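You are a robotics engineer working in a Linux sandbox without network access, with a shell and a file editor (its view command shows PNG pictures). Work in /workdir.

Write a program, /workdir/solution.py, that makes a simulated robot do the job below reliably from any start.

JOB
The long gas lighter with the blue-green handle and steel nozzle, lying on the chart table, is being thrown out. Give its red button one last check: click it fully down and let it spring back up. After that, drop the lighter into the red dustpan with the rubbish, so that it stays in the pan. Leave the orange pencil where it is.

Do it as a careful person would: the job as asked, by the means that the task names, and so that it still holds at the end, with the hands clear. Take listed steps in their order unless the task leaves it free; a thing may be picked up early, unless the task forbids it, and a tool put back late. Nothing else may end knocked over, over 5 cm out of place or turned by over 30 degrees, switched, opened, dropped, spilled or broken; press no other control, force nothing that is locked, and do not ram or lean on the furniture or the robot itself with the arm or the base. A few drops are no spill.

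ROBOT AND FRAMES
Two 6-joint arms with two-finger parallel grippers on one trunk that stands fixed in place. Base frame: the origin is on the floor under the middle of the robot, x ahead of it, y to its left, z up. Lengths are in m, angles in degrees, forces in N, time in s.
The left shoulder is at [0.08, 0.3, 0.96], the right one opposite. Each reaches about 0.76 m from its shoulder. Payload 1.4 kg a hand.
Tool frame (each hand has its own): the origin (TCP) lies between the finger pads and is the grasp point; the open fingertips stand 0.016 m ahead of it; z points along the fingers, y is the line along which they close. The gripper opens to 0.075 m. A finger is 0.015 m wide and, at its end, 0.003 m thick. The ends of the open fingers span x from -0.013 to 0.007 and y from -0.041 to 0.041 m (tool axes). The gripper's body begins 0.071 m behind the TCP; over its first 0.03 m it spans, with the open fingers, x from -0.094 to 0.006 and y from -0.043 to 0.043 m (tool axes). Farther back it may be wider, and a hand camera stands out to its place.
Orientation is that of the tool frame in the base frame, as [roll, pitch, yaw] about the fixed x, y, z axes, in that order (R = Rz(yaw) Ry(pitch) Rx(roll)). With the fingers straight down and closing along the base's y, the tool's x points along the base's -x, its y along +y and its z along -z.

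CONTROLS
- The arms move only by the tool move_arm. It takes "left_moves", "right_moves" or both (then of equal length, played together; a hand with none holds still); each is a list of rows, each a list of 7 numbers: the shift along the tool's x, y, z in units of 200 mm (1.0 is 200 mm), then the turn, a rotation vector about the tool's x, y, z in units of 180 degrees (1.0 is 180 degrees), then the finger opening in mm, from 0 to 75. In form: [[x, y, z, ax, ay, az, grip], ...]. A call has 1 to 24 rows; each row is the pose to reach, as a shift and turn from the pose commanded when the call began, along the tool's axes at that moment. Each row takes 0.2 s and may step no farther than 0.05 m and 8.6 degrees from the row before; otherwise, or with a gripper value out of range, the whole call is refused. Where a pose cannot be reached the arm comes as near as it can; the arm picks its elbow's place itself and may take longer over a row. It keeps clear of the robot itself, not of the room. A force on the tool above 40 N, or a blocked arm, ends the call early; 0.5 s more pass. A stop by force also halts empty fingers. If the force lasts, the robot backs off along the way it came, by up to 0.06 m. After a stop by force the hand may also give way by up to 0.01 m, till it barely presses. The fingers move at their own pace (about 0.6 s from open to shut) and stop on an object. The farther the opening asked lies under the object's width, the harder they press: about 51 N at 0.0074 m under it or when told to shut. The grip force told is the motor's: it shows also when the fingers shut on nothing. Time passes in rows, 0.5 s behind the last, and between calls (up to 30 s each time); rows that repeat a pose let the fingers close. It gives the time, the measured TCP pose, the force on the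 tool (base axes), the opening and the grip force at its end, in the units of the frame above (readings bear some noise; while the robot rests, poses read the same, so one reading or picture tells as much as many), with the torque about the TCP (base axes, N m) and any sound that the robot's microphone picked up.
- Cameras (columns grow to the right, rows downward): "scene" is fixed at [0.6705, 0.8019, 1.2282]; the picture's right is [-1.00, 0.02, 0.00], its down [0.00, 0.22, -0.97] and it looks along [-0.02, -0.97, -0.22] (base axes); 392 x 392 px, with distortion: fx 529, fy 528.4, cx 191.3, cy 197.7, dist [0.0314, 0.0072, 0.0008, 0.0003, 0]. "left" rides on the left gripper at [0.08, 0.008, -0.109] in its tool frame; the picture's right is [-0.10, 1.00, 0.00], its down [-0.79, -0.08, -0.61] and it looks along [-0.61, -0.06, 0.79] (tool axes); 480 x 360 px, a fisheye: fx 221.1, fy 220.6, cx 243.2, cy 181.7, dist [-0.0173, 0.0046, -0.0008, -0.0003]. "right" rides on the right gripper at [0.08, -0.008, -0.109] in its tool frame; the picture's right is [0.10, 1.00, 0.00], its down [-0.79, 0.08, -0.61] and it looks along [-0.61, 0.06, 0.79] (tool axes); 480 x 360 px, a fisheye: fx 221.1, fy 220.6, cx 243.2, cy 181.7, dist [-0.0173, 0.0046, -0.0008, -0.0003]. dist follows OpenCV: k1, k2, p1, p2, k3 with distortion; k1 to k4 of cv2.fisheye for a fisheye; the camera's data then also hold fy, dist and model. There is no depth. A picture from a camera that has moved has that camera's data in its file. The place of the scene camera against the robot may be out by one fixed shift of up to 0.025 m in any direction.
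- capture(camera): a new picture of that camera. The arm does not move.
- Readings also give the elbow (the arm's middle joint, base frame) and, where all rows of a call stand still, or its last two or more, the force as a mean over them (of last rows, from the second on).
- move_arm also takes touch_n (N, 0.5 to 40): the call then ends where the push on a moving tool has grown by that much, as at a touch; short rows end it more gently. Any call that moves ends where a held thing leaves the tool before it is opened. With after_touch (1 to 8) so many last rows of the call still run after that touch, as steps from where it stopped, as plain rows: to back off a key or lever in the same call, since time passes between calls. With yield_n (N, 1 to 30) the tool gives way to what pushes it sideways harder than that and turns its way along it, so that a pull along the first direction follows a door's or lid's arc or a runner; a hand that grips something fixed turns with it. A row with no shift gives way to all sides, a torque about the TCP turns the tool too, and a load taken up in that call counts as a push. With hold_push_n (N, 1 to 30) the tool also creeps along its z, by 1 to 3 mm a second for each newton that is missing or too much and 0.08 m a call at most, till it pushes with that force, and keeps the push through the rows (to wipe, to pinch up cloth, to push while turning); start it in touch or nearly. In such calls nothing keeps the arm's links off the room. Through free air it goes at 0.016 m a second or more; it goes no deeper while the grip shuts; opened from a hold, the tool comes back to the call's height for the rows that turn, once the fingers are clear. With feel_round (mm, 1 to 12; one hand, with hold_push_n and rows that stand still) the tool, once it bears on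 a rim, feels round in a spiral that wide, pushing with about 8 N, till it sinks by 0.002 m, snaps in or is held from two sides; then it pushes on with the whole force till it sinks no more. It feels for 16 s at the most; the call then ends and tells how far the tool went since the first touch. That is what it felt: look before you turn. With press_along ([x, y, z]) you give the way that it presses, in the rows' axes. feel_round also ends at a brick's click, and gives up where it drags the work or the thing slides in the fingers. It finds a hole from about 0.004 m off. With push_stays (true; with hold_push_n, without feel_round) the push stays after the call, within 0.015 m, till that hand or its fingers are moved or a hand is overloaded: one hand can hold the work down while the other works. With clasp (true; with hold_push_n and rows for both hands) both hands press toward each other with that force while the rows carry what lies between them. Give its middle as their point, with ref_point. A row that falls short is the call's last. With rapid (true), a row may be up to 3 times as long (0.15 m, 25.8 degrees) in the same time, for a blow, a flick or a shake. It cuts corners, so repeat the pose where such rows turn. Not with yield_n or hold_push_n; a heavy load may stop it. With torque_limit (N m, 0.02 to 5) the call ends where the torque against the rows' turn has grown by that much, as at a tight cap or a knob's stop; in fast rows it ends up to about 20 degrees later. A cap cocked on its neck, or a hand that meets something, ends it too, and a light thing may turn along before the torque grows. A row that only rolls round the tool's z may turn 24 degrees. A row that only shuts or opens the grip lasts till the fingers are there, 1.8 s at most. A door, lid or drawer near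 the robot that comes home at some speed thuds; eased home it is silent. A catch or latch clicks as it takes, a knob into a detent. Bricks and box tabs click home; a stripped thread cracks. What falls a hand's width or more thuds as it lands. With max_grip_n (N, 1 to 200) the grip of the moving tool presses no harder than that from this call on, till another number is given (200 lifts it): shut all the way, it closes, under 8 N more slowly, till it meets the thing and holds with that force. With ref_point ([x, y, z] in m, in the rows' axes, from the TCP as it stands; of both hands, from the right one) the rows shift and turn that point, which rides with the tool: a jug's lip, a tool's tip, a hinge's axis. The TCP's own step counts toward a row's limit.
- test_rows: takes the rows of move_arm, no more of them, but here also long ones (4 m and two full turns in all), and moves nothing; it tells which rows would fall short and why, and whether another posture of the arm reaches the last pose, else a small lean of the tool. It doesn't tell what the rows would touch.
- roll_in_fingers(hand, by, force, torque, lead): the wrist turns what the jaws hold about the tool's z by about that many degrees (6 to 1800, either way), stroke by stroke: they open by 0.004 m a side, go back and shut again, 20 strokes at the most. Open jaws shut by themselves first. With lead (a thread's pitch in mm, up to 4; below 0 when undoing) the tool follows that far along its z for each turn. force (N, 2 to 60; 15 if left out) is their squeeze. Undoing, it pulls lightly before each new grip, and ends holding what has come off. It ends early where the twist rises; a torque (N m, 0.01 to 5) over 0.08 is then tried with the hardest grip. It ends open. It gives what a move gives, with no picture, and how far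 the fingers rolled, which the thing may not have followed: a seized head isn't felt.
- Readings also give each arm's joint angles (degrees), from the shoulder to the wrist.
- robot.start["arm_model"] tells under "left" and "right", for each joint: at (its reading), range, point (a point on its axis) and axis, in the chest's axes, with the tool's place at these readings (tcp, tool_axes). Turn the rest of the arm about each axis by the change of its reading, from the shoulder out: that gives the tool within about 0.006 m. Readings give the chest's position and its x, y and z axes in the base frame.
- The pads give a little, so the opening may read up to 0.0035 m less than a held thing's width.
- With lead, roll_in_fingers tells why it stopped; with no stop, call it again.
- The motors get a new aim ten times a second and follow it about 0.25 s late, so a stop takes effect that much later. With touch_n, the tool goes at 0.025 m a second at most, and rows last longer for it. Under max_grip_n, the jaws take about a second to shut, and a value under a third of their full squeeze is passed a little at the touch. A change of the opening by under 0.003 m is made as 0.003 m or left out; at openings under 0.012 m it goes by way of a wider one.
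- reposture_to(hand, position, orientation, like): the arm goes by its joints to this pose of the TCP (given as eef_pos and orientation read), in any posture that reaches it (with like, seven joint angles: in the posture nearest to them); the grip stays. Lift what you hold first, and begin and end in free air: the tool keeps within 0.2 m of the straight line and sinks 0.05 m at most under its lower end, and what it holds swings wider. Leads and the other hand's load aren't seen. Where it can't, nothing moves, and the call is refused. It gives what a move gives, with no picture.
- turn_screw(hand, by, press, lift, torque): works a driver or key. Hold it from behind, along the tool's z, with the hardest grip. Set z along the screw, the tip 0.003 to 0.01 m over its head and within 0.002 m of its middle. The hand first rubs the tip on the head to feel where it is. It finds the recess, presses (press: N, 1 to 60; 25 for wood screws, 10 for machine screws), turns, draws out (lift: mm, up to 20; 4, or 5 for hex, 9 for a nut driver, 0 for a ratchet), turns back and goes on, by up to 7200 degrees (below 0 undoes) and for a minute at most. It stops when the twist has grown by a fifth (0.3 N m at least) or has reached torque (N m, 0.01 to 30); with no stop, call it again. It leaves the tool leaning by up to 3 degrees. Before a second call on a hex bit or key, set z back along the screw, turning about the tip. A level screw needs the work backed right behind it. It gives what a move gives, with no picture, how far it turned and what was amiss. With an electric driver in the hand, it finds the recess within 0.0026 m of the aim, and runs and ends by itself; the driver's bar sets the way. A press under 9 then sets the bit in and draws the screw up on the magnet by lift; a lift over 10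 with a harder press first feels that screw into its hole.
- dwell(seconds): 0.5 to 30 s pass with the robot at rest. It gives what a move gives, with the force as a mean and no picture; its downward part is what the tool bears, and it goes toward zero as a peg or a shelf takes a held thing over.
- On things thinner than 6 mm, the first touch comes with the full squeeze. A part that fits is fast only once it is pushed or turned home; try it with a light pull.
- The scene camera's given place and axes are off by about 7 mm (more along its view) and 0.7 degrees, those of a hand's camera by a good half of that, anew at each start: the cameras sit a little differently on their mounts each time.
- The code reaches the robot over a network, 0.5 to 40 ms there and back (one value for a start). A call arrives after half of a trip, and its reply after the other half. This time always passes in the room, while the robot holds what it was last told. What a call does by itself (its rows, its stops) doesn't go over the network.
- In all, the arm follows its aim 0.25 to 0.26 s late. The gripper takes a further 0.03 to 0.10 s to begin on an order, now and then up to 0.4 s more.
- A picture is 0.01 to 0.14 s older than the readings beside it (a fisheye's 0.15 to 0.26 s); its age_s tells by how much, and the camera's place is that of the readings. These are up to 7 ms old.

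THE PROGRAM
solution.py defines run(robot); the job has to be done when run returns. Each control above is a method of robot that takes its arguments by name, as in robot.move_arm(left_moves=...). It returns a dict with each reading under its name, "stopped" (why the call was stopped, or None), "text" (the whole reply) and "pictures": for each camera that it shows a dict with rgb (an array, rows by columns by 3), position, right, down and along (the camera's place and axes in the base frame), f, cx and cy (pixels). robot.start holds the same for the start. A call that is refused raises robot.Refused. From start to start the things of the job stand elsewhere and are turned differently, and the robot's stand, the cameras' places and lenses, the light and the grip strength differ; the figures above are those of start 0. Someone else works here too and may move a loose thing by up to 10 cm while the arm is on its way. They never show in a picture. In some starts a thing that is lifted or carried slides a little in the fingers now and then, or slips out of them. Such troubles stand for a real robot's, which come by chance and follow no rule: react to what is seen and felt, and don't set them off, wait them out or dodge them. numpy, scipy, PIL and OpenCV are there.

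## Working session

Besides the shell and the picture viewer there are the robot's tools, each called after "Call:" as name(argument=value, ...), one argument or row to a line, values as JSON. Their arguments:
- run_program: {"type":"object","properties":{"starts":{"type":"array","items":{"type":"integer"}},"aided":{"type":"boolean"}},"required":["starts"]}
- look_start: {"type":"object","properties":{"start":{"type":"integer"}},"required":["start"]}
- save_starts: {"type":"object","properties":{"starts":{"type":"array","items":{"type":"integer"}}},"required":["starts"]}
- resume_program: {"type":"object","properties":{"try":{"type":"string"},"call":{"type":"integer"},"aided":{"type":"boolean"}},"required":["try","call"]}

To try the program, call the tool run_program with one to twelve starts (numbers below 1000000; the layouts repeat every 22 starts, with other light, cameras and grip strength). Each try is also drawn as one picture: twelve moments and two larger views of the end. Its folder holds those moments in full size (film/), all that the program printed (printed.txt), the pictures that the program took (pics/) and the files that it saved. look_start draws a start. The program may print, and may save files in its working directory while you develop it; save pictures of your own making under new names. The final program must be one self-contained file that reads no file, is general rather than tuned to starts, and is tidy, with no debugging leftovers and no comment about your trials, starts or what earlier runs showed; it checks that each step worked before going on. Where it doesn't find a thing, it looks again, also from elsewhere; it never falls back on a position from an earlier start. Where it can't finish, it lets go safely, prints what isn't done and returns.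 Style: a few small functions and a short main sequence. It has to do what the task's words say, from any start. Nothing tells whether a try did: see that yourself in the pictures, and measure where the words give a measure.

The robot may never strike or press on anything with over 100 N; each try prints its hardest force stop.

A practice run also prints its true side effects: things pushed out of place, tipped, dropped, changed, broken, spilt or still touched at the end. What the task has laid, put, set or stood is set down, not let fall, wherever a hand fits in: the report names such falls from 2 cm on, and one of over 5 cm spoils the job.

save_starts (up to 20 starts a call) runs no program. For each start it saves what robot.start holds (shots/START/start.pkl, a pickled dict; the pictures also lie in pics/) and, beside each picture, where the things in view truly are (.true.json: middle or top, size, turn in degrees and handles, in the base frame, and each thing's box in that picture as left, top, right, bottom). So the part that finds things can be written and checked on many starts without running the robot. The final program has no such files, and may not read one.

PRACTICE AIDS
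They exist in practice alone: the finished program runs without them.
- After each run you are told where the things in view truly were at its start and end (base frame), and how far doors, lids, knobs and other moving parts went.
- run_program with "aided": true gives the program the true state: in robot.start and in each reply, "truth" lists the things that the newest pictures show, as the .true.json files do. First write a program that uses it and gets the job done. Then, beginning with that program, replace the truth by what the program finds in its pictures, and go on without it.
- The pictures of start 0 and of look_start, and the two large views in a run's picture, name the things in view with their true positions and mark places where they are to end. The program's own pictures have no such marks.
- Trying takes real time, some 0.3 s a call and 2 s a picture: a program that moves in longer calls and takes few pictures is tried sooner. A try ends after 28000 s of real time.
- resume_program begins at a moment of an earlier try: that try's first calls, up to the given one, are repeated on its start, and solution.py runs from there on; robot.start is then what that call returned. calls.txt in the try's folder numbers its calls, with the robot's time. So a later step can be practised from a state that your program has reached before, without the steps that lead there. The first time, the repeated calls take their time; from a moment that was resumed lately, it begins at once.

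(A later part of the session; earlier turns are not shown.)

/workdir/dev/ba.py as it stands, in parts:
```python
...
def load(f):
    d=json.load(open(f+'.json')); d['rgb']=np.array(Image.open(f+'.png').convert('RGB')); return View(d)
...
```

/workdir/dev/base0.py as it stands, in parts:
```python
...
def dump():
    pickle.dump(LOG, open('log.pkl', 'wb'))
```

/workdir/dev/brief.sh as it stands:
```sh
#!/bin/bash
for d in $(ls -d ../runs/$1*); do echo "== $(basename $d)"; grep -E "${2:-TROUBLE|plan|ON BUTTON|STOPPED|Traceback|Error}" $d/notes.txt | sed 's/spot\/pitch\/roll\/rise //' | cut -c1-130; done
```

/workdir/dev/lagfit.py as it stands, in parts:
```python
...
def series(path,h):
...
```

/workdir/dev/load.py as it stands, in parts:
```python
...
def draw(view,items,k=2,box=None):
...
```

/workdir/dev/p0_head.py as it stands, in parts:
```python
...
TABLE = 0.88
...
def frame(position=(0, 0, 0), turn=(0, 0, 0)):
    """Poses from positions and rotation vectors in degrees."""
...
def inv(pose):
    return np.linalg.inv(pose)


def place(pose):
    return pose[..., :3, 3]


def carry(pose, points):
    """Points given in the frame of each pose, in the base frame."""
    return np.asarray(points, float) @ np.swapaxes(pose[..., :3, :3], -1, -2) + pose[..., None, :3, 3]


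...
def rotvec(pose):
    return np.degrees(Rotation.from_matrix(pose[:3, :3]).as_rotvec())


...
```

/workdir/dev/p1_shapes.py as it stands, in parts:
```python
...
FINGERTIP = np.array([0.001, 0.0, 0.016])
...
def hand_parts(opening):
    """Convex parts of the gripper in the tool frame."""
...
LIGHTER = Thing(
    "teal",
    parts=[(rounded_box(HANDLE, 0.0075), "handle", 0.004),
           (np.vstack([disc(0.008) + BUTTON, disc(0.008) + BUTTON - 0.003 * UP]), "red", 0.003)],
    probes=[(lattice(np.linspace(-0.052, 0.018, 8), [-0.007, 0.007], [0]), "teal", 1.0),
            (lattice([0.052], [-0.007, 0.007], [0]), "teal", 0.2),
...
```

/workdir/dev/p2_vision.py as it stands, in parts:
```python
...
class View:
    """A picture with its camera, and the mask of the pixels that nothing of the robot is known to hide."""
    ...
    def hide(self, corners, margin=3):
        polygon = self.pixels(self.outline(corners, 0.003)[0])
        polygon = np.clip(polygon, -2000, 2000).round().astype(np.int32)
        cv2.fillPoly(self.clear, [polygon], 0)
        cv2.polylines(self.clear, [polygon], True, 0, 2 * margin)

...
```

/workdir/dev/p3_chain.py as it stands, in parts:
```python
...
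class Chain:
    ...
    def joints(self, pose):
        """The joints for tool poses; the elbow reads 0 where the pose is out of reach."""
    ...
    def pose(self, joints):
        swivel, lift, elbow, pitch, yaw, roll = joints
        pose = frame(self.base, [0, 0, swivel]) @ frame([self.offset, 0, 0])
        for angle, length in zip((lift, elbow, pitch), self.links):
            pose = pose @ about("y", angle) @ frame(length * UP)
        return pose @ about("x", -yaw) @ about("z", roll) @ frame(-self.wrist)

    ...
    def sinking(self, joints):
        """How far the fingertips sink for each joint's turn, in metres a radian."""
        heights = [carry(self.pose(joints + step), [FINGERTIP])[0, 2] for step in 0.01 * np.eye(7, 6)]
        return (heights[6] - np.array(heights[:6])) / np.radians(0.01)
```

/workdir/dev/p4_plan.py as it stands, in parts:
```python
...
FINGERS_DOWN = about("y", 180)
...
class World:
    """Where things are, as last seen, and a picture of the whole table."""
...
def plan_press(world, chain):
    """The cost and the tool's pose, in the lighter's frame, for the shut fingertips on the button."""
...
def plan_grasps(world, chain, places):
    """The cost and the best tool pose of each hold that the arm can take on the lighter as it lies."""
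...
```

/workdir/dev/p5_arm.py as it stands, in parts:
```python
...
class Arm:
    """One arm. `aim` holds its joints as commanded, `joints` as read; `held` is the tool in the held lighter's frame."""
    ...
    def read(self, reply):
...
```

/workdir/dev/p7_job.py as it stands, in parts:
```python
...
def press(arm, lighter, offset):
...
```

```bash
cd /workdir/dev; cat > lagfit2.py <<'E'
exec(open('lagfit.py').read().split("if __name__")[0])
def jac(ch,q):
    P=ch.pose(q); J=[]
    for s in np.eye(6)*0.01:
        Q=ch.pose(q+s); J.append(np.r_[place(Q-P),np.radians(rotvec(Q@inv(P)))]/np.radians(.01))
    return np.array(J).T
rows=[]
for path in sorted(glob.glob('/workdir/runs/01*/log.pkl')):
    L=pickle.load(open(path,'rb'))
    for h,ch in CH.items():
        first,out=series(path,h); cm=[e for e in L if e[0]=='cmd' and e[1]==h]
        nominal=frame([0.3065 if first[0,3]<.33 else .397 if first[0,3]>.38 else .352,np.sign(first[1,3])*.3,.8848])@FINGERS_DOWN
        for (S,j0,j1,W,t,w),e in zip(out,cm):
            tau=jac(ch,j1).T@W
            rows.append(dict(run=path.split('/')[-2],h=h,t=t,j0=j0,j1=j1,a0=e[2],a1=e[4],A=ch.joints(first@S),N=ch.joints(nominal@S),tau=tau,W=W,w=w))
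pickle.dump(rows,open('/tmp/rows.pkl','wb'))
for key in 'AN':
  print(key)
  for k in range(6):
    lag=np.array([r[key][k]-r['j1'][k] for r in rows]); tau=np.array([r['tau'][k] for r in rows]); ok=np.abs(lag)<40
    c=np.polyfit(tau[ok],lag[ok],1); res=lag-np.polyval(c,tau)
    print(k,'K',round(-57.3/c[0],1),'off',round(c[1],2),'res med',np.median(np.abs(res)).round(2),'90%',np.percentile(np.abs(res),90).round(2))
free=[r for r in rows if abs(r['W'][2])<6 and not 0.018<r['w']<0.036 and np.abs(r['a1']-r['j1']).max()<3 and np.abs(r['a0']-r['j0']).max()<1]
print(len(free))
PLAY=Arm.PLAY
def pred(r,key,P): 
    e=r[key]-r['j0']; return r['j0']+e-np.clip(e,-P,P)
for key in('a1','A','N'):
  for sc in (0.5,0.75,1,1.25):
    E=np.array([place(CH[r['h']].pose(pred(r,key,PLAY*sc))-CH[r['h']].pose(r['j1'])) for r in free])*1000
    small=np.array([np.abs(r['j1']-r['j0']).max()<5 for r in free])
    print(key,sc,'rms big',np.sqrt((E[~small]**2).mean(0)),'small',np.sqrt((E[small]**2).mean(0)),'max',np.abs(E[small]).max(0))
for k in range(6):
    d=np.array([[r['j1'][k]-r['j0'][k],r['N'][k]-r['j1'][k],r['tau'][k],r['j1'][2]] for r in free]); 
    print(k,[ (lo,np.round(np.mean(x:=(np.sign(d[:,0])*d[:,1])[(abs(d[:,0])>lo)&(abs(d[:,0])<hi)]),2).item(),np.round(np.std(x),2).item()) for lo,hi in((.3,1),(1,3),(3,10),(10,200))], 'tau',np.median(np.abs(d[:,2])).round(2))
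E
python lagfit2.py
```

```text
A
0 K 402.9 off 0.0 res med 0.13 90% 0.31
1 K 83.1 off 0.13 res med 0.76 90% 1.63
2 K 113.3 off 0.31 res med 0.63 90% 1.58
3 K 210.9 off 0.25 res med 0.51 90% 1.47
4 K 13.1 off -0.06 res med 0.61 90% 1.72
5 K 119.3 off -0.05 res med 0.19 90% 0.51
N
0 K 491.0 off 0.15 res med 0.27 90% 0.56
1 K 84.0 off 0.62 res med 0.82 90% 1.69
2 K 111.6 off -0.38 res med 0.7 90% 1.65
3 K 222.9 off 0.61 res med 0.61 90% 1.46
4 K 12.7 off -0.12 res med 0.6 90% 1.76
5 K 141.2 off -0.14 res med 0.2 90% 0.62
215
a1 0.5 rms big [ 1.44  1.45  4.12] small [ 1.00  0.95  4.51] max [  2.54   2.68  12.37]
a1 0.75 rms big [ 1.43  1.37  3.66] small [ 0.98  0.86  3.82] max [  2.40   2.51  11.78]
a1 1 rms big [ 1.61  1.35  3.35] small [ 1.03  0.83  3.41] max [  2.40   2.33  11.21]
a1 1.25 rms big [ 1.94  1.40  3.24] small [ 1.14  0.87  3.35] max [  3.10   2.16  10.90]
A 0.5 rms big [ 1.26  1.23  3.23] small [ 0.94  1.00  4.49] max [  2.98   3.35  10.76]
A 0.75 rms big [ 1.08  1.13  2.62] small [ 0.89  0.92  3.60] max [ 2.66  3.11  8.97]
A 1 rms big [ 1.15  1.11  2.17] small [ 0.91  0.89  2.89] max [ 2.67  2.87  8.17]
A 1.25 rms big [ 1.43  1.17  2.01] small [ 0.98  0.87  2.48] max [ 3.37  2.74  7.38]
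N 0.5 rms big [ 1.88  2.03  3.25] small [ 1.86  2.17  4.85] max [  4.66   6.98  12.90]
N 0.75 rms big [ 1.82  1.95  2.64] small [ 1.79  2.03  4.04] max [  4.45   6.59  11.59]
N 1 rms big [ 1.91  1.94  2.20] small [ 1.73  1.91  3.34] max [  4.29   6.20  10.33]
N 1.25 rms big [ 2.14  1.99  2.01] small [ 1.69  1.80  2.81] max [ 4.13  5.81  9.29]
0 [(0.3, 0.22, 0.26), (1, 0.16, 0.39), (3, 0.13, 0.47), (10, 0.06, 0.48)] tau 0.29
1 [(0.3, 0.75, 0.61), (1, 0.91, 0.54), (3, 0.76, 0.5), (10, 0.39, 0.56)] tau 0.71
2 [(0.3, 0.31, 0.75), (1, 0.36, 1.19), (3, 0.33, 1.14), (10, 0.53, 0.74)] tau 1.51
3 [(0.3, 0.14, 0.47), (1, 0.15, 0.58), (3, 0.33, 0.6), (10, 0.3, 0.47)] tau 1.03
4 [(0.3, 0.24, 0.39), (1, 0.18, 0.32), (3, 0.14, 0.38), (10, 0.03, 0.31)] tau 0.11
5 [(0.3, 0.02, 0.35), (1, -0.16, 0.6), (3, 0.4, 0.02), (10, 0.34, 0.3)] tau 0.14
```

```bash
cd /workdir/dev; cat > lagfit3.py <<'E'
exec(open('lagfit.py').read().split("if __name__")[0])
rows=pickle.load(open('/tmp/rows.pkl','rb'))
free=[r for r in rows if abs(r['W'][2])<6 and not 0.018<r['w']<0.036 and np.abs(r['a1']-r['j1']).max()<3 and np.abs(r['a0']-r['j0']).max()<1]
ch=CH['left']
def jac(q):
    P=ch.pose(q); return np.array([place(ch.pose(q+s)-P)/.01 for s in np.eye(6)*0.01]).T*1000
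J=np.array([jac(r['j1']) for r in free]); SK=np.array([ch.sinking(r['j1']) for r in free])
j0,j1,Aq=(np.array([r[k] for r in free]) for k in('j0','j1','A'))
low=np.array([CH[r['h']].pose(r['j1'])[2,3]<1.0 for r in free]); print(low.sum())
small=np.abs(j1-j0).max(1)<5
SK0=ch.sinking(np.array([0,15,100,65,0,0.]))
def err(p,mode):
    P=p[:6]+(p[6:12]*np.abs(SK) if 'L' in mode else 0); sag=p[12:18]*(SK-SK0) if 'S' in mode else 0
    e=Aq+sag-j0; q=j0+e-np.clip(e,-P,P)
    return q-j1
for mode in('','L','S','LS'):
    def cost(p):
        dq=err(p,mode)[low]; return np.r_[np.einsum('nij,nj->ni',J[low],dq).ravel(),2*dq.ravel(),0.3*p[6:]]
    f=least_squares(cost,np.r_[Arm.PLAY,np.zeros(12)],loss='soft_l1',f_scale=3)
    E=np.einsum('nij,nj->ni',J,err(f.x,mode))
    print(mode,f.x[:6],f.x[6:12],f.x[12:],'\n   big',np.sqrt((E[low&~small]**2).mean(0)),'small',np.sqrt((E[low&small]**2).mean(0)),'max',np.abs(E[low]).max(0))
    runs=np.array([r['run']+r['h'][0] for r in free])
    print('   per-run z mean',[ (u[9:],E[low&(runs==u),2].mean().round(1).item(),E[low&(runs==u),2].std().round(1).item()) for u in np.unique(runs[low])])
E
python lagfit3.py
```

```text
148
 [ 0.18  0.76  0.33  0.19  0.27  0.23] [ 0.00  0.00  0.00  0.00  0.00  0.00] [ 0.00  0.00  0.00  0.00  0.00  0.00] 
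   big [ 0.95  0.72  1.84] small [ 0.83  0.76  2.19] max [ 3.23  2.50  5.99]
   per-run z mean [('10l', 0.4, 2.2), ('10r', -0.8, 0.0), ('12l', 1.0, 1.7), ('12r', 1.2, 1.3), ('13l', 0.6, 3.2), ('13r', 0.8, 2.0), ('14l', 0.4, 2.0), ('14r', -0.5, 0.0), ('15l', 0.3, 1.9), ('15r', -1.7, 0.0), ('16l', 1.4, 1.5), ('16r', 0.3, 0.0), ('7l', -0.2, 2.0), ('7r', 1.2, 1.3), ('9l', 0.5, 2.0), ('9r', -0.3, 0.0)]
L [ 0.19  0.36  0.47  0.12  0.27  0.25] [ 0.00  0.81 -0.33  1.15 -0.06 -1.57] [ 0.00  0.00  0.00  0.00  0.00  0.00] 
   big [ 0.93  0.69  1.45] small [ 0.81  0.77  2.19] max [ 3.55  2.51  5.89]
   per-run z mean [('10l', 0.3, 2.0), ('10r', -0.1, 0.0), ('12l', 0.7, 1.8), ('12r', 1.2, 1.4), ('13l', 0.7, 3.2), ('13r', 1.0, 1.8), ('14l', 0.3, 1.9), ('14r', 0.1, 0.0), ('15l', 0.2, 1.6), ('15r', -1.0, 0.0), ('16l', 1.2, 1.7), ('16r', 0.9, 0.0), ('7l', -0.1, 2.1), ('7r', 0.8, 1.0), ('9l', 0.3, 1.9), ('9r', 0.3, 0.0)]
S [ 0.18  0.78  0.33  0.17  0.27  0.22] [-0.00  0.00 -0.00  0.00  0.00 -0.00] [-0.00  0.36  0.19  0.46 -0.48 -0.29] 
   big [ 0.90  0.70  1.32] small [ 0.79  0.76  2.10] max [ 3.31  2.69  6.96]
   per-run z mean [('10l', -0.9, 2.0), ('10r', -0.8, 0.0), ('12l', 0.7, 1.7), ('12r', 0.4, 1.3), ('13l', -0.4, 3.2), ('13r', -0.3, 1.8), ('14l', -0.2, 1.8), ('14r', -0.7, 0.0), ('15l', -0.1, 2.0), ('15r', -1.7, 0.0), ('16l', -0.2, 1.4), ('16r', 0.2, 0.0), ('7l', -0.6, 1.9), ('7r', 0.5, 1.0), ('9l', -0.1, 1.9), ('9r', -0.3, 0.0)]
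LS [ 0.18  0.47  0.32  0.12  0.27  0.24] [ 0.00  0.62  0.14  1.01 -0.07 -1.69] [-0.00  0.34  0.08  0.51 -0.36 -0.68] 
   big [ 0.87  0.70  1.19] small [ 0.78  0.77  2.08] max [ 3.34  2.70  6.91]
   per-run z mean [('10l', -0.7, 1.7), ('10r', -0.1, 0.0), ('12l', 0.6, 1.7), ('12r', 0.6, 1.4), ('13l', -0.3, 3.2), ('13r', -0.1, 1.7), ('14l', -0.2, 1.8), ('14r', -0.2, 0.0), ('15l', -0.1, 1.7), ('15r', -1.0, 0.0), ('16l', -0.2, 1.7), ('16r', 0.7, 0.0), ('7l', -0.5, 2.0), ('7r', 0.3, 0.9), ('9l', -0.2, 1.9), ('9r', 0.3, 0.0)]
```

```bash
cd /workdir/dev; cat >> lagfit3.py <<'E'
print('carry-over')
prev={}; lag0=[]
for r in rows:
    k=(r['run'],r['h']); r['lag0']=prev.get(k,r['j0'])-r['j0']; prev[k]=r['A']
lag0=np.array([r['lag0'] for r in free])
def err2(p,a):
    e=Aq-j0; way=np.sign(e); P=p+a*np.clip(way*lag0-p,0,p)
    return j0+e-np.clip(e,-P,P)-j1
for a in(0,.3,.6,1):
    def cost(p):
        dq=err2(p,a)[low]; return np.r_[np.einsum('nij,nj->ni',J[low],dq).ravel(),2*dq.ravel()]
    f=least_squares(cost,Arm.PLAY,loss='soft_l1',f_scale=3)
    E=np.einsum('nij,nj->ni',J,err2(f.x,a))
    print(a,f.x,'big',np.sqrt((E[low&~small]**2).mean(0)),'small',np.sqrt((E[low&small]**2).mean(0)),'max',np.abs(E[low]).max(0))
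E
python lagfit3.py | tail -5
cat > stiff.py <<'E'
exec(open('lagfit.py').read().split("if __name__")[0])
X=[[] for _ in range(6)]; Y=[[] for _ in range(6)]; rowsP=[]
for path in sorted(glob.glob('/workdir/runs/01*/log.pkl')):
    L=pickle.load(open(path,'rb')); ref=None
    for i,e in enumerate(L):
        if e[0]=='read': rd=e
        if e[0]=='cmd': cm=e
        if e[0]=='note' and e[1].startswith(('CONTACT','bear')) and not rd[2].get('stopped'):
            ch=CH[cm[1]]; b=[t for t in rd[2].get('truth',[]) if t['name']=='lighter button']
            if not b: continue
            if e[1].startswith('CONTACT'): ref=(cm[4],cm[5],cm[6],np.array(b[0]['centre'])); sk=ch.sinking(cm[5]); print(path.split('/')[-2],'lever',sk); continue
            F=cm[6][2]; lag=(cm[4]-cm[5])-(ref[0]-ref[1])*0
            slide=np.array(b[0]['centre'])-ref[3]
            tip=lambda q: carry(ch.pose(q),[FINGERTIP])[0]
            print('   F',cm[6],'lag',lag[1:5],'K',(F*sk/np.radians(lag))[1:5],'slide',(1000*slide).round(),'read',(1000*(tip(cm[5])-tip(ref[1]))).round()) if F>20 and F<30 else 0
            rowsP.append((ch,ref[1],cm[5],cm[6],slide,lag,sk))
pickle.dump([r[1:] for r in rowsP],open('/tmp/press.pkl','wb'))
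ch=CH['left']; tip=lambda q: carry(ch.pose(q),[FINGERTIP])[0]
def cost(c):
    return np.ravel([1000*(tip(q-np.degrees(c*sk*F[2]))-tip(q0)-slide) for _,q0,q,F,slide,lag,sk in rowsP if F[2]>13])
f=least_squares(lambda c:np.r_[cost(c),c*3],np.zeros(6)+.005); print('passive compliance',f.x*1000,'rms',np.sqrt((cost(f.x).reshape(-1,3)**2).mean(0)))
for k in range(1,5):
    x=np.array([F[2]*sk[k] for _,q0,q,F,slide,lag,sk in rowsP if 13<F[2]<30]); y=np.radians([lag[k] for _,q0,q,F,slide,lag,sk in rowsP if 13<F[2]<30]); print(k,'servo K',(x@x)/(x@y))
E
python stiff.py
```

```text
carry-over
0 [ 0.18  0.76  0.33  0.19  0.27  0.23] big [ 0.95  0.72  1.84] small [ 0.83  0.76  2.19] max [ 3.23  2.50  5.99]
0.3 [ 0.17  0.75  0.31  0.18  0.25  0.22] big [ 0.95  0.72  1.84] small [ 0.83  0.73  2.22] max [ 3.12  2.56  6.55]
0.6 [ 0.15  0.74  0.26  0.15  0.22  0.21] big [ 0.98  0.74  1.85] small [ 0.83  0.72  2.33] max [ 3.05  2.59  6.87]
1 [ 0.12  0.75  0.21  0.12  0.20  0.21] big [ 1.02  0.79  1.83] small [ 0.82  0.71  2.63] max [ 2.93  2.83  7.49]
010_start10 lever [ 0.00  0.61  0.40  0.15 -0.06 -0.02]
   F [-8.50  0.50 20.80] lag [ 9.10  6.18 11.71 -8.33] K [ 80.20  77.72  15.37   9.09] slide [15.00 -1.00 -3.00] read [ 11.00  -0.00 -17.00]
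   F [-8.70  0.30 28.20] lag [ 11.84   7.72  15.43 -10.87] K [ 83.58  84.38  15.81   9.45] slide [17.00 -1.00 -3.00] read [ 12.00  -1.00 -27.00]
010_start12 lever [ 0.00  0.38  0.24 -0.01 -0.02 -0.00]
   F [ 0.70 -0.30 21.90] lag [ 6.62  3.80 -0.50 -3.36] K [ 72.46  80.04  24.21   8.56] slide [ 0.00  0.00 -3.00] read [-2.00  0.00 -8.00]
   F [ 4.10 -2.70 29.20] lag [ 8.11  5.17 -0.72 -4.16] K [ 78.80  78.43  22.52   9.23] slide [ 0.00  0.00 -3.00] read [ -3.00   1.00 -13.00]
010_start13 lever [ 0.00  0.54  0.31  0.07 -0.05 -0.01]
   F [-7.60  4.80 23.20] lag [ 9.97  3.22  4.17 -6.48] K [  72.03  128.77   21.40   11.16] slide [ 0.00  0.00 -3.00] read [ -4.00   0.00 -11.00]
010_start14 lever [ 0.00  0.44  0.26  0.01 -0.05 -0.00]
   F [ 1.90 -1.30 26.00] lag [ 7.59  4.70  0.10 -5.66] K [  85.89   83.34  166.32   12.66] slide [ 0.00  0.00 -3.00] read [-3.00 -1.00 -9.00]
010_start15 lever [ 0.00  0.36  0.27  0.02  0.06  0.00]
   F [-2.80  0.90 22.70] lag [ 6.70  4.11  1.12  6.91] K [ 70.76  86.35  28.63  11.94] slide [ 0.00  0.00 -3.00] read [ -3.00   3.00 -11.00]
010_start16 lever [ 0.00  0.60  0.41  0.15  0.03  0.02]
   F [-6.40  2.10 20.60] lag [  9.41   5.68  11.92   3.67] K [ 75.64  84.50  15.29  10.44] slide [17.00 -5.00 -3.00] read [ 14.00  -2.00 -16.00]
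   F [-4.50  1.30 27.60] lag [ 12.12   7.11  15.97   4.77] K [ 78.66  90.47  15.29  10.74] slide [21.00 -6.00 -3.00] read [ 16.00  -2.00 -25.00]
010_start7 lever [ 0.00  0.44  0.27  0.02 -0.04 -0.01]
   F [-1.20  1.30 23.50] lag [ 7.58  4.48  0.56 -5.08] K [ 78.28  81.41  44.44  11.78] slide [ 0.00  0.00 -3.00] read [ -3.00   1.00 -10.00]
   F [-4.00  3.60 28.60] lag [ 9.39  5.93  0.84 -6.89] K [ 76.88  74.77  35.62  10.57] slide [ 0.00  0.00 -3.00] read [ -3.00   2.00 -16.00]
010_start9 lever [ 0.00  0.45  0.28  0.03  0.04  0.00]
   F [-4.20 -0.10 24.70] lag [ 7.91  5.08  0.86  5.54] K [ 80.58  78.85  50.28  11.16] slide [ 1.00 -1.00 -3.00] read [ -2.00   2.00 -10.00]
passive compliance [  0.00   1.20   1.10   2.07   6.87  10.06] rms [ 0.67  0.89  2.46]
1 servo K 79.39513138217204
2 servo K 85.787980847986
3 servo K 16.170693224831293
4 servo K 10.972367573404146
```

```bash
cd /workdir/dev; ./brief.sh 010_start10; cat > t26.py <<'E'
exec(open('t7.py').read().split("def one")[0])
ch=A[0].chain
def row(r):
    o=[]; g=[]
    for rel in range(0,181,30):
        w=World(); w.lighter=frame([*(ch.base[:2]+[r,0]),TABLE+.012],[0,0,rel])
        c,p=plan_press(w,ch); o.append(f'{c:5.1f}/{np.degrees(np.arccos(-p[2,2])):2.0f}' if p is not None else '    -   ')
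        G=plan_grasps(w,ch,(-0.045,-0.03,0.005,0.035)); N=plan_grasps(w,ch,(0.1,0.15))
        g.append(f'{min([c for c,_ in G],default=99):4.1f}|{min([c for c,_ in N],default=99):4.1f}')
    return f'{r:.2f} '+' '.join(o)+'  G '+' '.join(g)
with mp.Pool(2) as P: print('\n'.join(P.map(row,np.arange(.56,.75,.02))))
E
python t26.py
```

```text
== 010_start10
PRESS plan left 1.21 tilt 13.40 yaw 31.25
TROUBLE the lighter has moved
PRESS plan left 3.74 tilt 33.43 yaw 40.26
STOPPED stopped in row 5 (left hand): the arm was blocked (hand on something outside); the commanded pose is now the measured one
ON BUTTON [-5.1  2.2  2.4]
CARRY plan left False 15.49 11.60 (0.80 10.00 -40.00 29.00) tilts 40.95 59.45 x 39.11
TROUBLE something is in the hand's way
CARRY plan left False 15.63 11.27 (2.20 10.00 -30.00 25.00) tilts 40.95 53.99 x 39.11
CARRY plan left False 3.92 0 (0.80 10.00 -40.00 29.00) tilts 36.03 59.47 x 38.61
0.56   2.7/24   2.5/24   1.7/24   0.9/18   0.8/13   0.9/12   1.4/12  G  1.2|99.0  1.3|99.0  2.0|16.4  9.1| 9.8  1.7| 6.1  1.3| 5.8  0.9| 5.7
0.58   3.5/30   3.1/30   2.1/25   1.5/24   0.9/18   1.3/18   1.6/13  G  1.7|99.0  1.7|99.0  2.1|17.1  9.1|14.8  1.8| 6.1  1.5| 6.1  1.5| 5.8
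0.60   4.4/32   3.6/31   2.8/30   2.0/25   1.5/24   1.5/19   1.9/18  G  1.8|99.0  2.1|99.0  4.2|99.0 99.0|99.0  3.9| 6.6  2.0| 6.2  1.7| 6.1
0.62   4.7/36   4.3/36   3.5/36   2.3/30   2.2/25   2.0/24   2.5/24  G  2.4|99.0  2.8|99.0  5.3|99.0 99.0|99.0  5.3| 8.4  2.5| 6.6  2.2| 6.1
0.64   5.7/42   5.3/42   4.4/36   3.3/36   2.4/30   2.8/30   3.0/27  G  3.2|99.0  3.6|99.0 11.4|99.0 99.0|99.0 11.1|14.9  3.9| 6.9  2.3| 6.6
0.66   6.9/43   6.6/48   5.1/42   4.4/42   3.3/36   3.2/31   3.4/31  G 99.0|99.0  5.9|99.0 21.3|99.0 99.0|99.0 99.0|15.9 11.3| 7.3 99.0| 6.6
0.68   7.9/49   7.7/49   6.3/48   5.0/42   4.2/38   3.8/36   4.3/36  G 99.0|99.0 13.5|99.0 99.0|99.0 99.0|99.0 99.0|99.0 99.0| 7.6 99.0| 7.3
0.70     -     10.1/54   7.8/54   5.9/48   5.2/43   4.7/38   5.3/38  G 99.0|99.0 99.0|99.0 99.0|99.0 99.0|99.0 99.0|99.0 99.0| 9.6 99.0| 7.3
0.72     -     13.4/64   9.5/60   7.4/54   6.1/48   5.7/43   6.1/42  G 99.0|99.0 99.0|99.0 99.0|99.0 99.0|99.0 99.0|99.0 99.0|15.1 99.0|14.8
0.74     -        -     17.0/63   9.1/60   7.5/54   6.8/49   7.1/47  G 99.0|99.0 99.0|99.0 99.0|99.0 99.0|99.0 99.0|99.0 99.0|17.1 99.0|14.8
```

```bash
cd /workdir/dev; for r in 009_start2 009_start11 009_start8 010_start9 010_start10 010_start15; do echo == $r; grep -B3 -E '^hold' ../runs/$r/notes.txt | grep -v '^--' | cut -c1-90 | head -24; done; python - <<'E'
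import pickle
L=pickle.load(open('/workdir/runs/009_start2/log.pkl','rb'))
for e in L:
    if e[0]=='read' and e[2].get('stopped'): print(e[2]['stopped'])
E
```

```text
== 009_start2
track teal 0.85 0.55 0.95 [-0.6  1.3  2.8] [-5.6  0.1 -0.3]
track teal 0.85 0.55 0.95 [ 2.7 -0.2 -9. ] [ -5.5 -19.5   1.1]
track teal 0.85 0.55 0.95 [ 0.4  2.8 14.9] [-5.5 19.6 -1.9]
hold 27.30 [37.2 -0.   8.7] [ 28.    0.  177.8]
track teal 0.81 0.56 0.68 [-1.  -0.5 -5.9] [-1.3 -2.9  0.5]
track teal 0.81 0.56 0.68 [  4.4  -0.8 -18. ] [ -1.2 -22.6   0.8]
track teal 0.40 0.63 0.68 [-3.7  0.1 -6.1] [-1.5  0.9 -0.3]
hold 27.20 [38.8 -0.  12.7] [ 32.4   0.  177.1]
track teal 0.74 0.55 0.53 [0.3 0.3 0.1] [-0.8 -0.4 -0.7]
track teal 0.74 0.55 0.53 [  5.1   0.2 -12. ] [ -1.  -20.2  -0.9]
track teal 0.41 0.57 0.63 [-1.1 -0.1 -2.4] [-1.6 -0.  -0.5]
hold 27.20 [38.6 -0.  12.3] [ 33.1   0.  176.9]
track teal 0.74 0.55 0.53 [ 0.3 -0.   0.1] [ 0.2 -0.  -0. ]
track teal 0.74 0.55 0.53 [  4.8   0.2 -12.1] [  0.5 -19.8  -0.2]
track teal 0.38 0.61 0.63 [-1.2  0.1 -4. ] [-0.3 -1.3 -0.2]
hold 27.20 [38.3 -0.  12.2] [ 33.2   0.  176.9]
track teal 0.91 0.56 0.95 [-2.1 -0.1 -1.5] [1.1 0.4 0.9]
track teal 0.91 0.56 0.95 [  3.2   0.1 -14.1] [  1.2 -19.3   0.9]
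track teal 0.41 0.61 0.74 [-2.4  2.1  3.1] [ 1.6  7.6 -2.2]
hold 27.20 [40.3 -0.  13.9] [ 32.5   0.  177. ]
track teal 0.83 0.55 0.68 [1.1 0.3 0.9] [-0.2 -0.2 -0.3]
track teal 0.83 0.55 0.68 [  6.2   0.1 -11.2] [ -0.4 -20.   -0.2]
track teal 0.39 0.57 0.63 [-1.5  0.  -2.4] [-0.2 -0.9 -0. ]
hold 27.20 [39.3 -0.  12.9] [ 32.9   0.  177. ]
== 009_start11
track teal 0.92 0.54 0.74 [ 0.7 -0.6  1.1] [-0.1  0.1  0.3]
track teal 0.91 0.55 0.74 [ 1.7 -0.7 -0.4] [ -0.2 -19.8   0.3]
track teal 0.92 0.54 0.74 [ 0.2 -0.6  2.9] [-0.1 19.9  0.3]
hold 27.20 [ 6.4 -0.   7.3] [ 28.1   0.  177.8]
track teal 0.93 0.58 0.89 [ 0.1  0.4 -3.6] [ 0.1  3.6 -0.4]
track teal 0.91 0.59 0.89 [ 2.4  0.4 -4.9] [  0.1 -16.2  -0.4]
track teal 0.59 0.67 0.58 [ -3.6  -0.1 -11.3] [-0.7  9.3  0.3]
hold 27.20 [ 5.6 -0.  11.3] [ 22.5   0.  178.6]
track teal 0.81 0.65 0.79 [ 3.8 -0.7 -2.3] [ 0.4 -2.4  0.4]
track teal 0.76 0.66 0.63 [ 1.6 -0.6 -2.2] [ 0.8 17.   0.4]
track teal 0.79 0.65 0.79 [ 5.8 -1.  -1.9] [ -0.2 -21.3   0.2]
hold 27.30 [-0.9  0.  11.8] [  0.  -15.7   0. ]
track teal 0.97 0.38 0.00 [-1.3  1.2  1.4] [ 0.7  0.5 -0.7]
track teal 0.96 0.29 0.00 [-0.7 10.2  1.9] [ 0.2 -0.1 -3.3]
track teal 0.76 0.42 0.00 [ 0.8 -7.2  1.3] [0.2 0.8 3.8]
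hold 23.40 [-5.5  0.   6.3] [ 0.  -9.3  0. ]
track teal 0.89 0.38 0.00 [-0.1 -0.4 -0.3] [-0.6  0.2  0.2]
track teal 1.00 0.29 0.00 [ 0.2  9.4 -0.1] [-0.1 -0.2 -2.5]
track teal 0.77 0.45 0.00 [ 2.  -9.1 -0.2] [-1.1  0.3  3.5]
hold 23.40 [-3.9  0.  -3.3] [0.  8.2 0. ]
track teal 1.00 0.29 0.00 [ 0.1 -0.6  0.2] [-0.5 -0.4 -1. ]
track teal 0.92 0.26 0.00 [ 4.9  7.3 -0.1] [ 0.2 -0.2 -2.3]
track teal 0.84 0.39 0.00 [ 0.  -9.5 -0. ] [-0.   0.   2.7]
hold 23.40 [-3.9  0.  -2.8] [0.  7.1 0. ]
== 009_start8
track teal 0.80 0.52 0.74 [-0.1  1.9  2. ] [ 0.5  0.3 -1. ]
track teal 0.53 0.47 0.32 [-0.9  1.7 12.6] [ 1.1 -5.3 -0.7]
track teal 0.38 0.74 0.21 [ -1.9   1.2 -10.8] [-0.1 -3.  -0.4]
hold 27.00 [ 8.5 -0.   7.9] [ 55.2   0.  171.3]
track teal 0.92 0.50 0.63 [-0.3  0.2  0. ] [-0.8  0.2  0.1]
track teal 0.56 0.57 0.37 [-1.2  2.3  7.6] [ 0.4 -7.7 -2.2]
track teal 0.17 0.57 0.00 [0.2 2.3 3.3] [-1.  -1.2  0.9]
hold 27.00 [ 8.8 -0.   7.9] [ 55.    0.  171.4]
track teal 0.48 0.34 0.00 [ 9.  -0.8  2.8] [-7.3 -1.9 -0.9]
track teal 0.54 0.38 0.00 [10.   9.3 -0.3] [-1.7  3.2 14.8]
track teal 0.11 0.55 0.00 [ 1.8  4.5 -2.5] [-2.3 -0.7 -1.7]
hold 23.20 [-11.9   0.   13.8] [  0.  -35.3   0. ]
track teal 0.56 0.37 0.00 [ 3.5 -2.4  2.1] [-2.7 -2.7  0.9]
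track teal 0.27 0.43 0.00 [ 2.7  9.7 -0.9] [-0.4  2.9 10.7]
track teal 0.13 0.55 0.00 [-2.4  2.7 -2.3] [-1.1 -1.1 -0.8]
hold 23.20 [-11.9   0.   13.8] [  0.  -35.3   0. ]
track teal 0.26 0.40 0.00 [ 5.8 -2.   1.1] [-5.2 -0.8 -0.3]
track teal 0.48 0.47 0.00 [ 7.1 -2.3 10.9] [-1.8 -8.1  6.6]
track teal 0.18 0.65 0.00 [-4.4 -0.  -2.9] [ 0.1 -1.2 -0.5]
hold 23.20 [-11.9   0.   13.8] [  0.  -35.3   0. ]
== 010_start9
track teal 0.88 0.57 1.00 [ 0.1 -1.1  2.3] [-1.   0.4  0.4]
track teal 0.52 0.58 0.63 [-1.9 -3.8 -3.2] [-2.5 -6.4  4.3]
track teal 0.43 0.84 0.32 [ 7.6 -0.5 -0.5] [-0.4 -5.2  0.6]
hold 27.10 [37.7 -0.   7.2] [ 41.4   0.  175.2]
track teal 0.47 0.59 0.89 [-1.7  0.6 -2.9] [ 0.7 -1.  -0.8]
track teal 0.32 0.55 0.37 [-0.4  0.2 -1.6] [-0.  -4.5 -0.3]
track teal 0.63 0.62 0.42 [10.  -0.4 -3.9] [-1.5 -5.6 -0.2]
hold 27.10 [30.  -0.   7.1] [ 79.1   0.  161.7]
track teal 0.42 0.79 0.37 [ 5.  -1.1 -5.7] [-1.6 -5.  -1.3]
track teal 0.86 0.59 0.95 [-12.8   1.3   0.5] [ 2.1  4.1 -0.8]
track teal 0.70 0.87 0.68 [ 9.3  1.5 -6.9] [ 0.2  3.9 -1.8]
hold 27.40 [40.8 -0.  10.8] [ 43.6   0.  174.6]
track teal 0.51 0.60 0.95 [ 0.1 -0.5  0.1] [-0.5  0.1  0.5]
track teal 0.38 0.56 0.58 [ 3.1 -0.1  1.9] [ 0.  -4.7 -0.1]
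track teal 0.26 0.72 0.32 [ 4.7  0.2 -3.2] [ 0.6 -2.2  0. ]
hold 27.40 [40.8 -0.  10.8] [ 43.6   0.  174.6]
== 010_start10
track teal 0.78 0.73 0.84 [ 0.   0.7 -2.4] [ 3.6 -0.6  1.6]
track teal 0.74 0.72 0.84 [  7.3   3.5 -11.8] [  2.8 -17.2  -3. ]
track teal 0.50 0.72 0.26 [-0.6 -0.5 -0.2] [ 2.9 -0.1  2.8]
hold 28.40 [38.6 -0.  23.4] [ 55.7   0.  171.2]
track teal 0.49 0.73 0.79 [-0.1 -0.1 -0. ] [ 1.7 -0.   0.2]
track teal 0.37 0.66 0.47 [ 4.9 -1.2  1. ] [ 0.5 -3.9 -0.3]
track teal 0.39 0.83 0.21 [-1.5 -0.6  3.3] [0.9 1.8 0.9]
hold 28.40 [38.6 -0.  23.4] [ 55.7   0.  171.2]
== 010_start15
track teal 0.91 0.55 0.95 [1.2 0.2 0.6] [-0.7 -0.2  0.1]
track teal 0.91 0.55 0.95 [  4.7   0.1 -10.7] [ -0.7 -20.    0.1]
track teal 0.89 0.55 0.95 [ 1.8  0.2 12.4] [-0.6 19.5  0.2]
hold 27.40 [35.6 -0.   9.4] [ 28.5   0.  177.7]
track teal 0.89 0.57 1.00 [ 0.9  0.1 -4.5] [ 0.3 -3.  -0.3]
track teal 0.89 0.57 1.00 [  6.    0.2 -15.4] [  0.3 -22.9  -0.5]
track teal 0.89 0.57 1.00 [ 0.  -0.   7.4] [ 0.4 16.8 -0.2]
hold 27.40 [35.4 -0.  12.1] [ 33.2   0.  176.9]
track teal 0.93 0.57 1.00 [-0.1  0.   0. ] [ 0.2 -0.1  0. ]
track teal 0.93 0.57 1.00 [  4.4   0.1 -11.1] [  0.2 -19.9  -0.1]
track teal 0.91 0.57 1.00 [-0.3 -0.1 11.9] [ 0.2 19.7  0.1]
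hold 27.40 [35.5 -0.  12. ] [ 33.3   0.  176.9]
stopped in row 1 (left hand): the held thing left the tool; the commanded pose is now the measured one
```

```bash
cd /workdir/dev; cat t22.py; cat > t27.py <<'E'
exec(open('load.py').read())
import pickle
ims=[]
for run,idx in eval(sys.argv[1]):
    L=pickle.load(open(f'/workdir/runs/{run}/log.pkl','rb')); n=-1
    for i,e in enumerate(L):
        if e[0]=='view': v=e; fits=[]
        if e[0]=='fit' and e[1]=='teal': fits.append(e[2])
        if e[0]=='note' and e[1].startswith('hold'):
            n+=1
            if n==idx:
                view=View(v[2]); view.pose=v[3]
                for part in hand_parts(v[5]): view.hide(carry(v[4],part))
                ims.append(draw(view,[(LIGHTER,fits[0])],2,(120,60,360,300)))
cv2.imwrite('/tmp/z.png',np.hstack(ims)[...,::-1])
E
python t27.py "[('010_start9',1),('010_start10',1),('009_start8',2)]"
```

```text
exec(open('bench.py').read().split("if __name__")[0])
ims=[]
for run,key in eval(sys.argv[1]):
    V=views_of(f'/workdir/runs/{run}/log.pkl')
    for i,v in enumerate(V):
        if any(key in n for n in v.notes):
            print(run,i); ims.append(draw(v,v.fits[:1]+[f for f in v.fits[1:] if f[0] is PAN],2)[:640,40:920]); break
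grid(ims,2,'/tmp/z.png')
```

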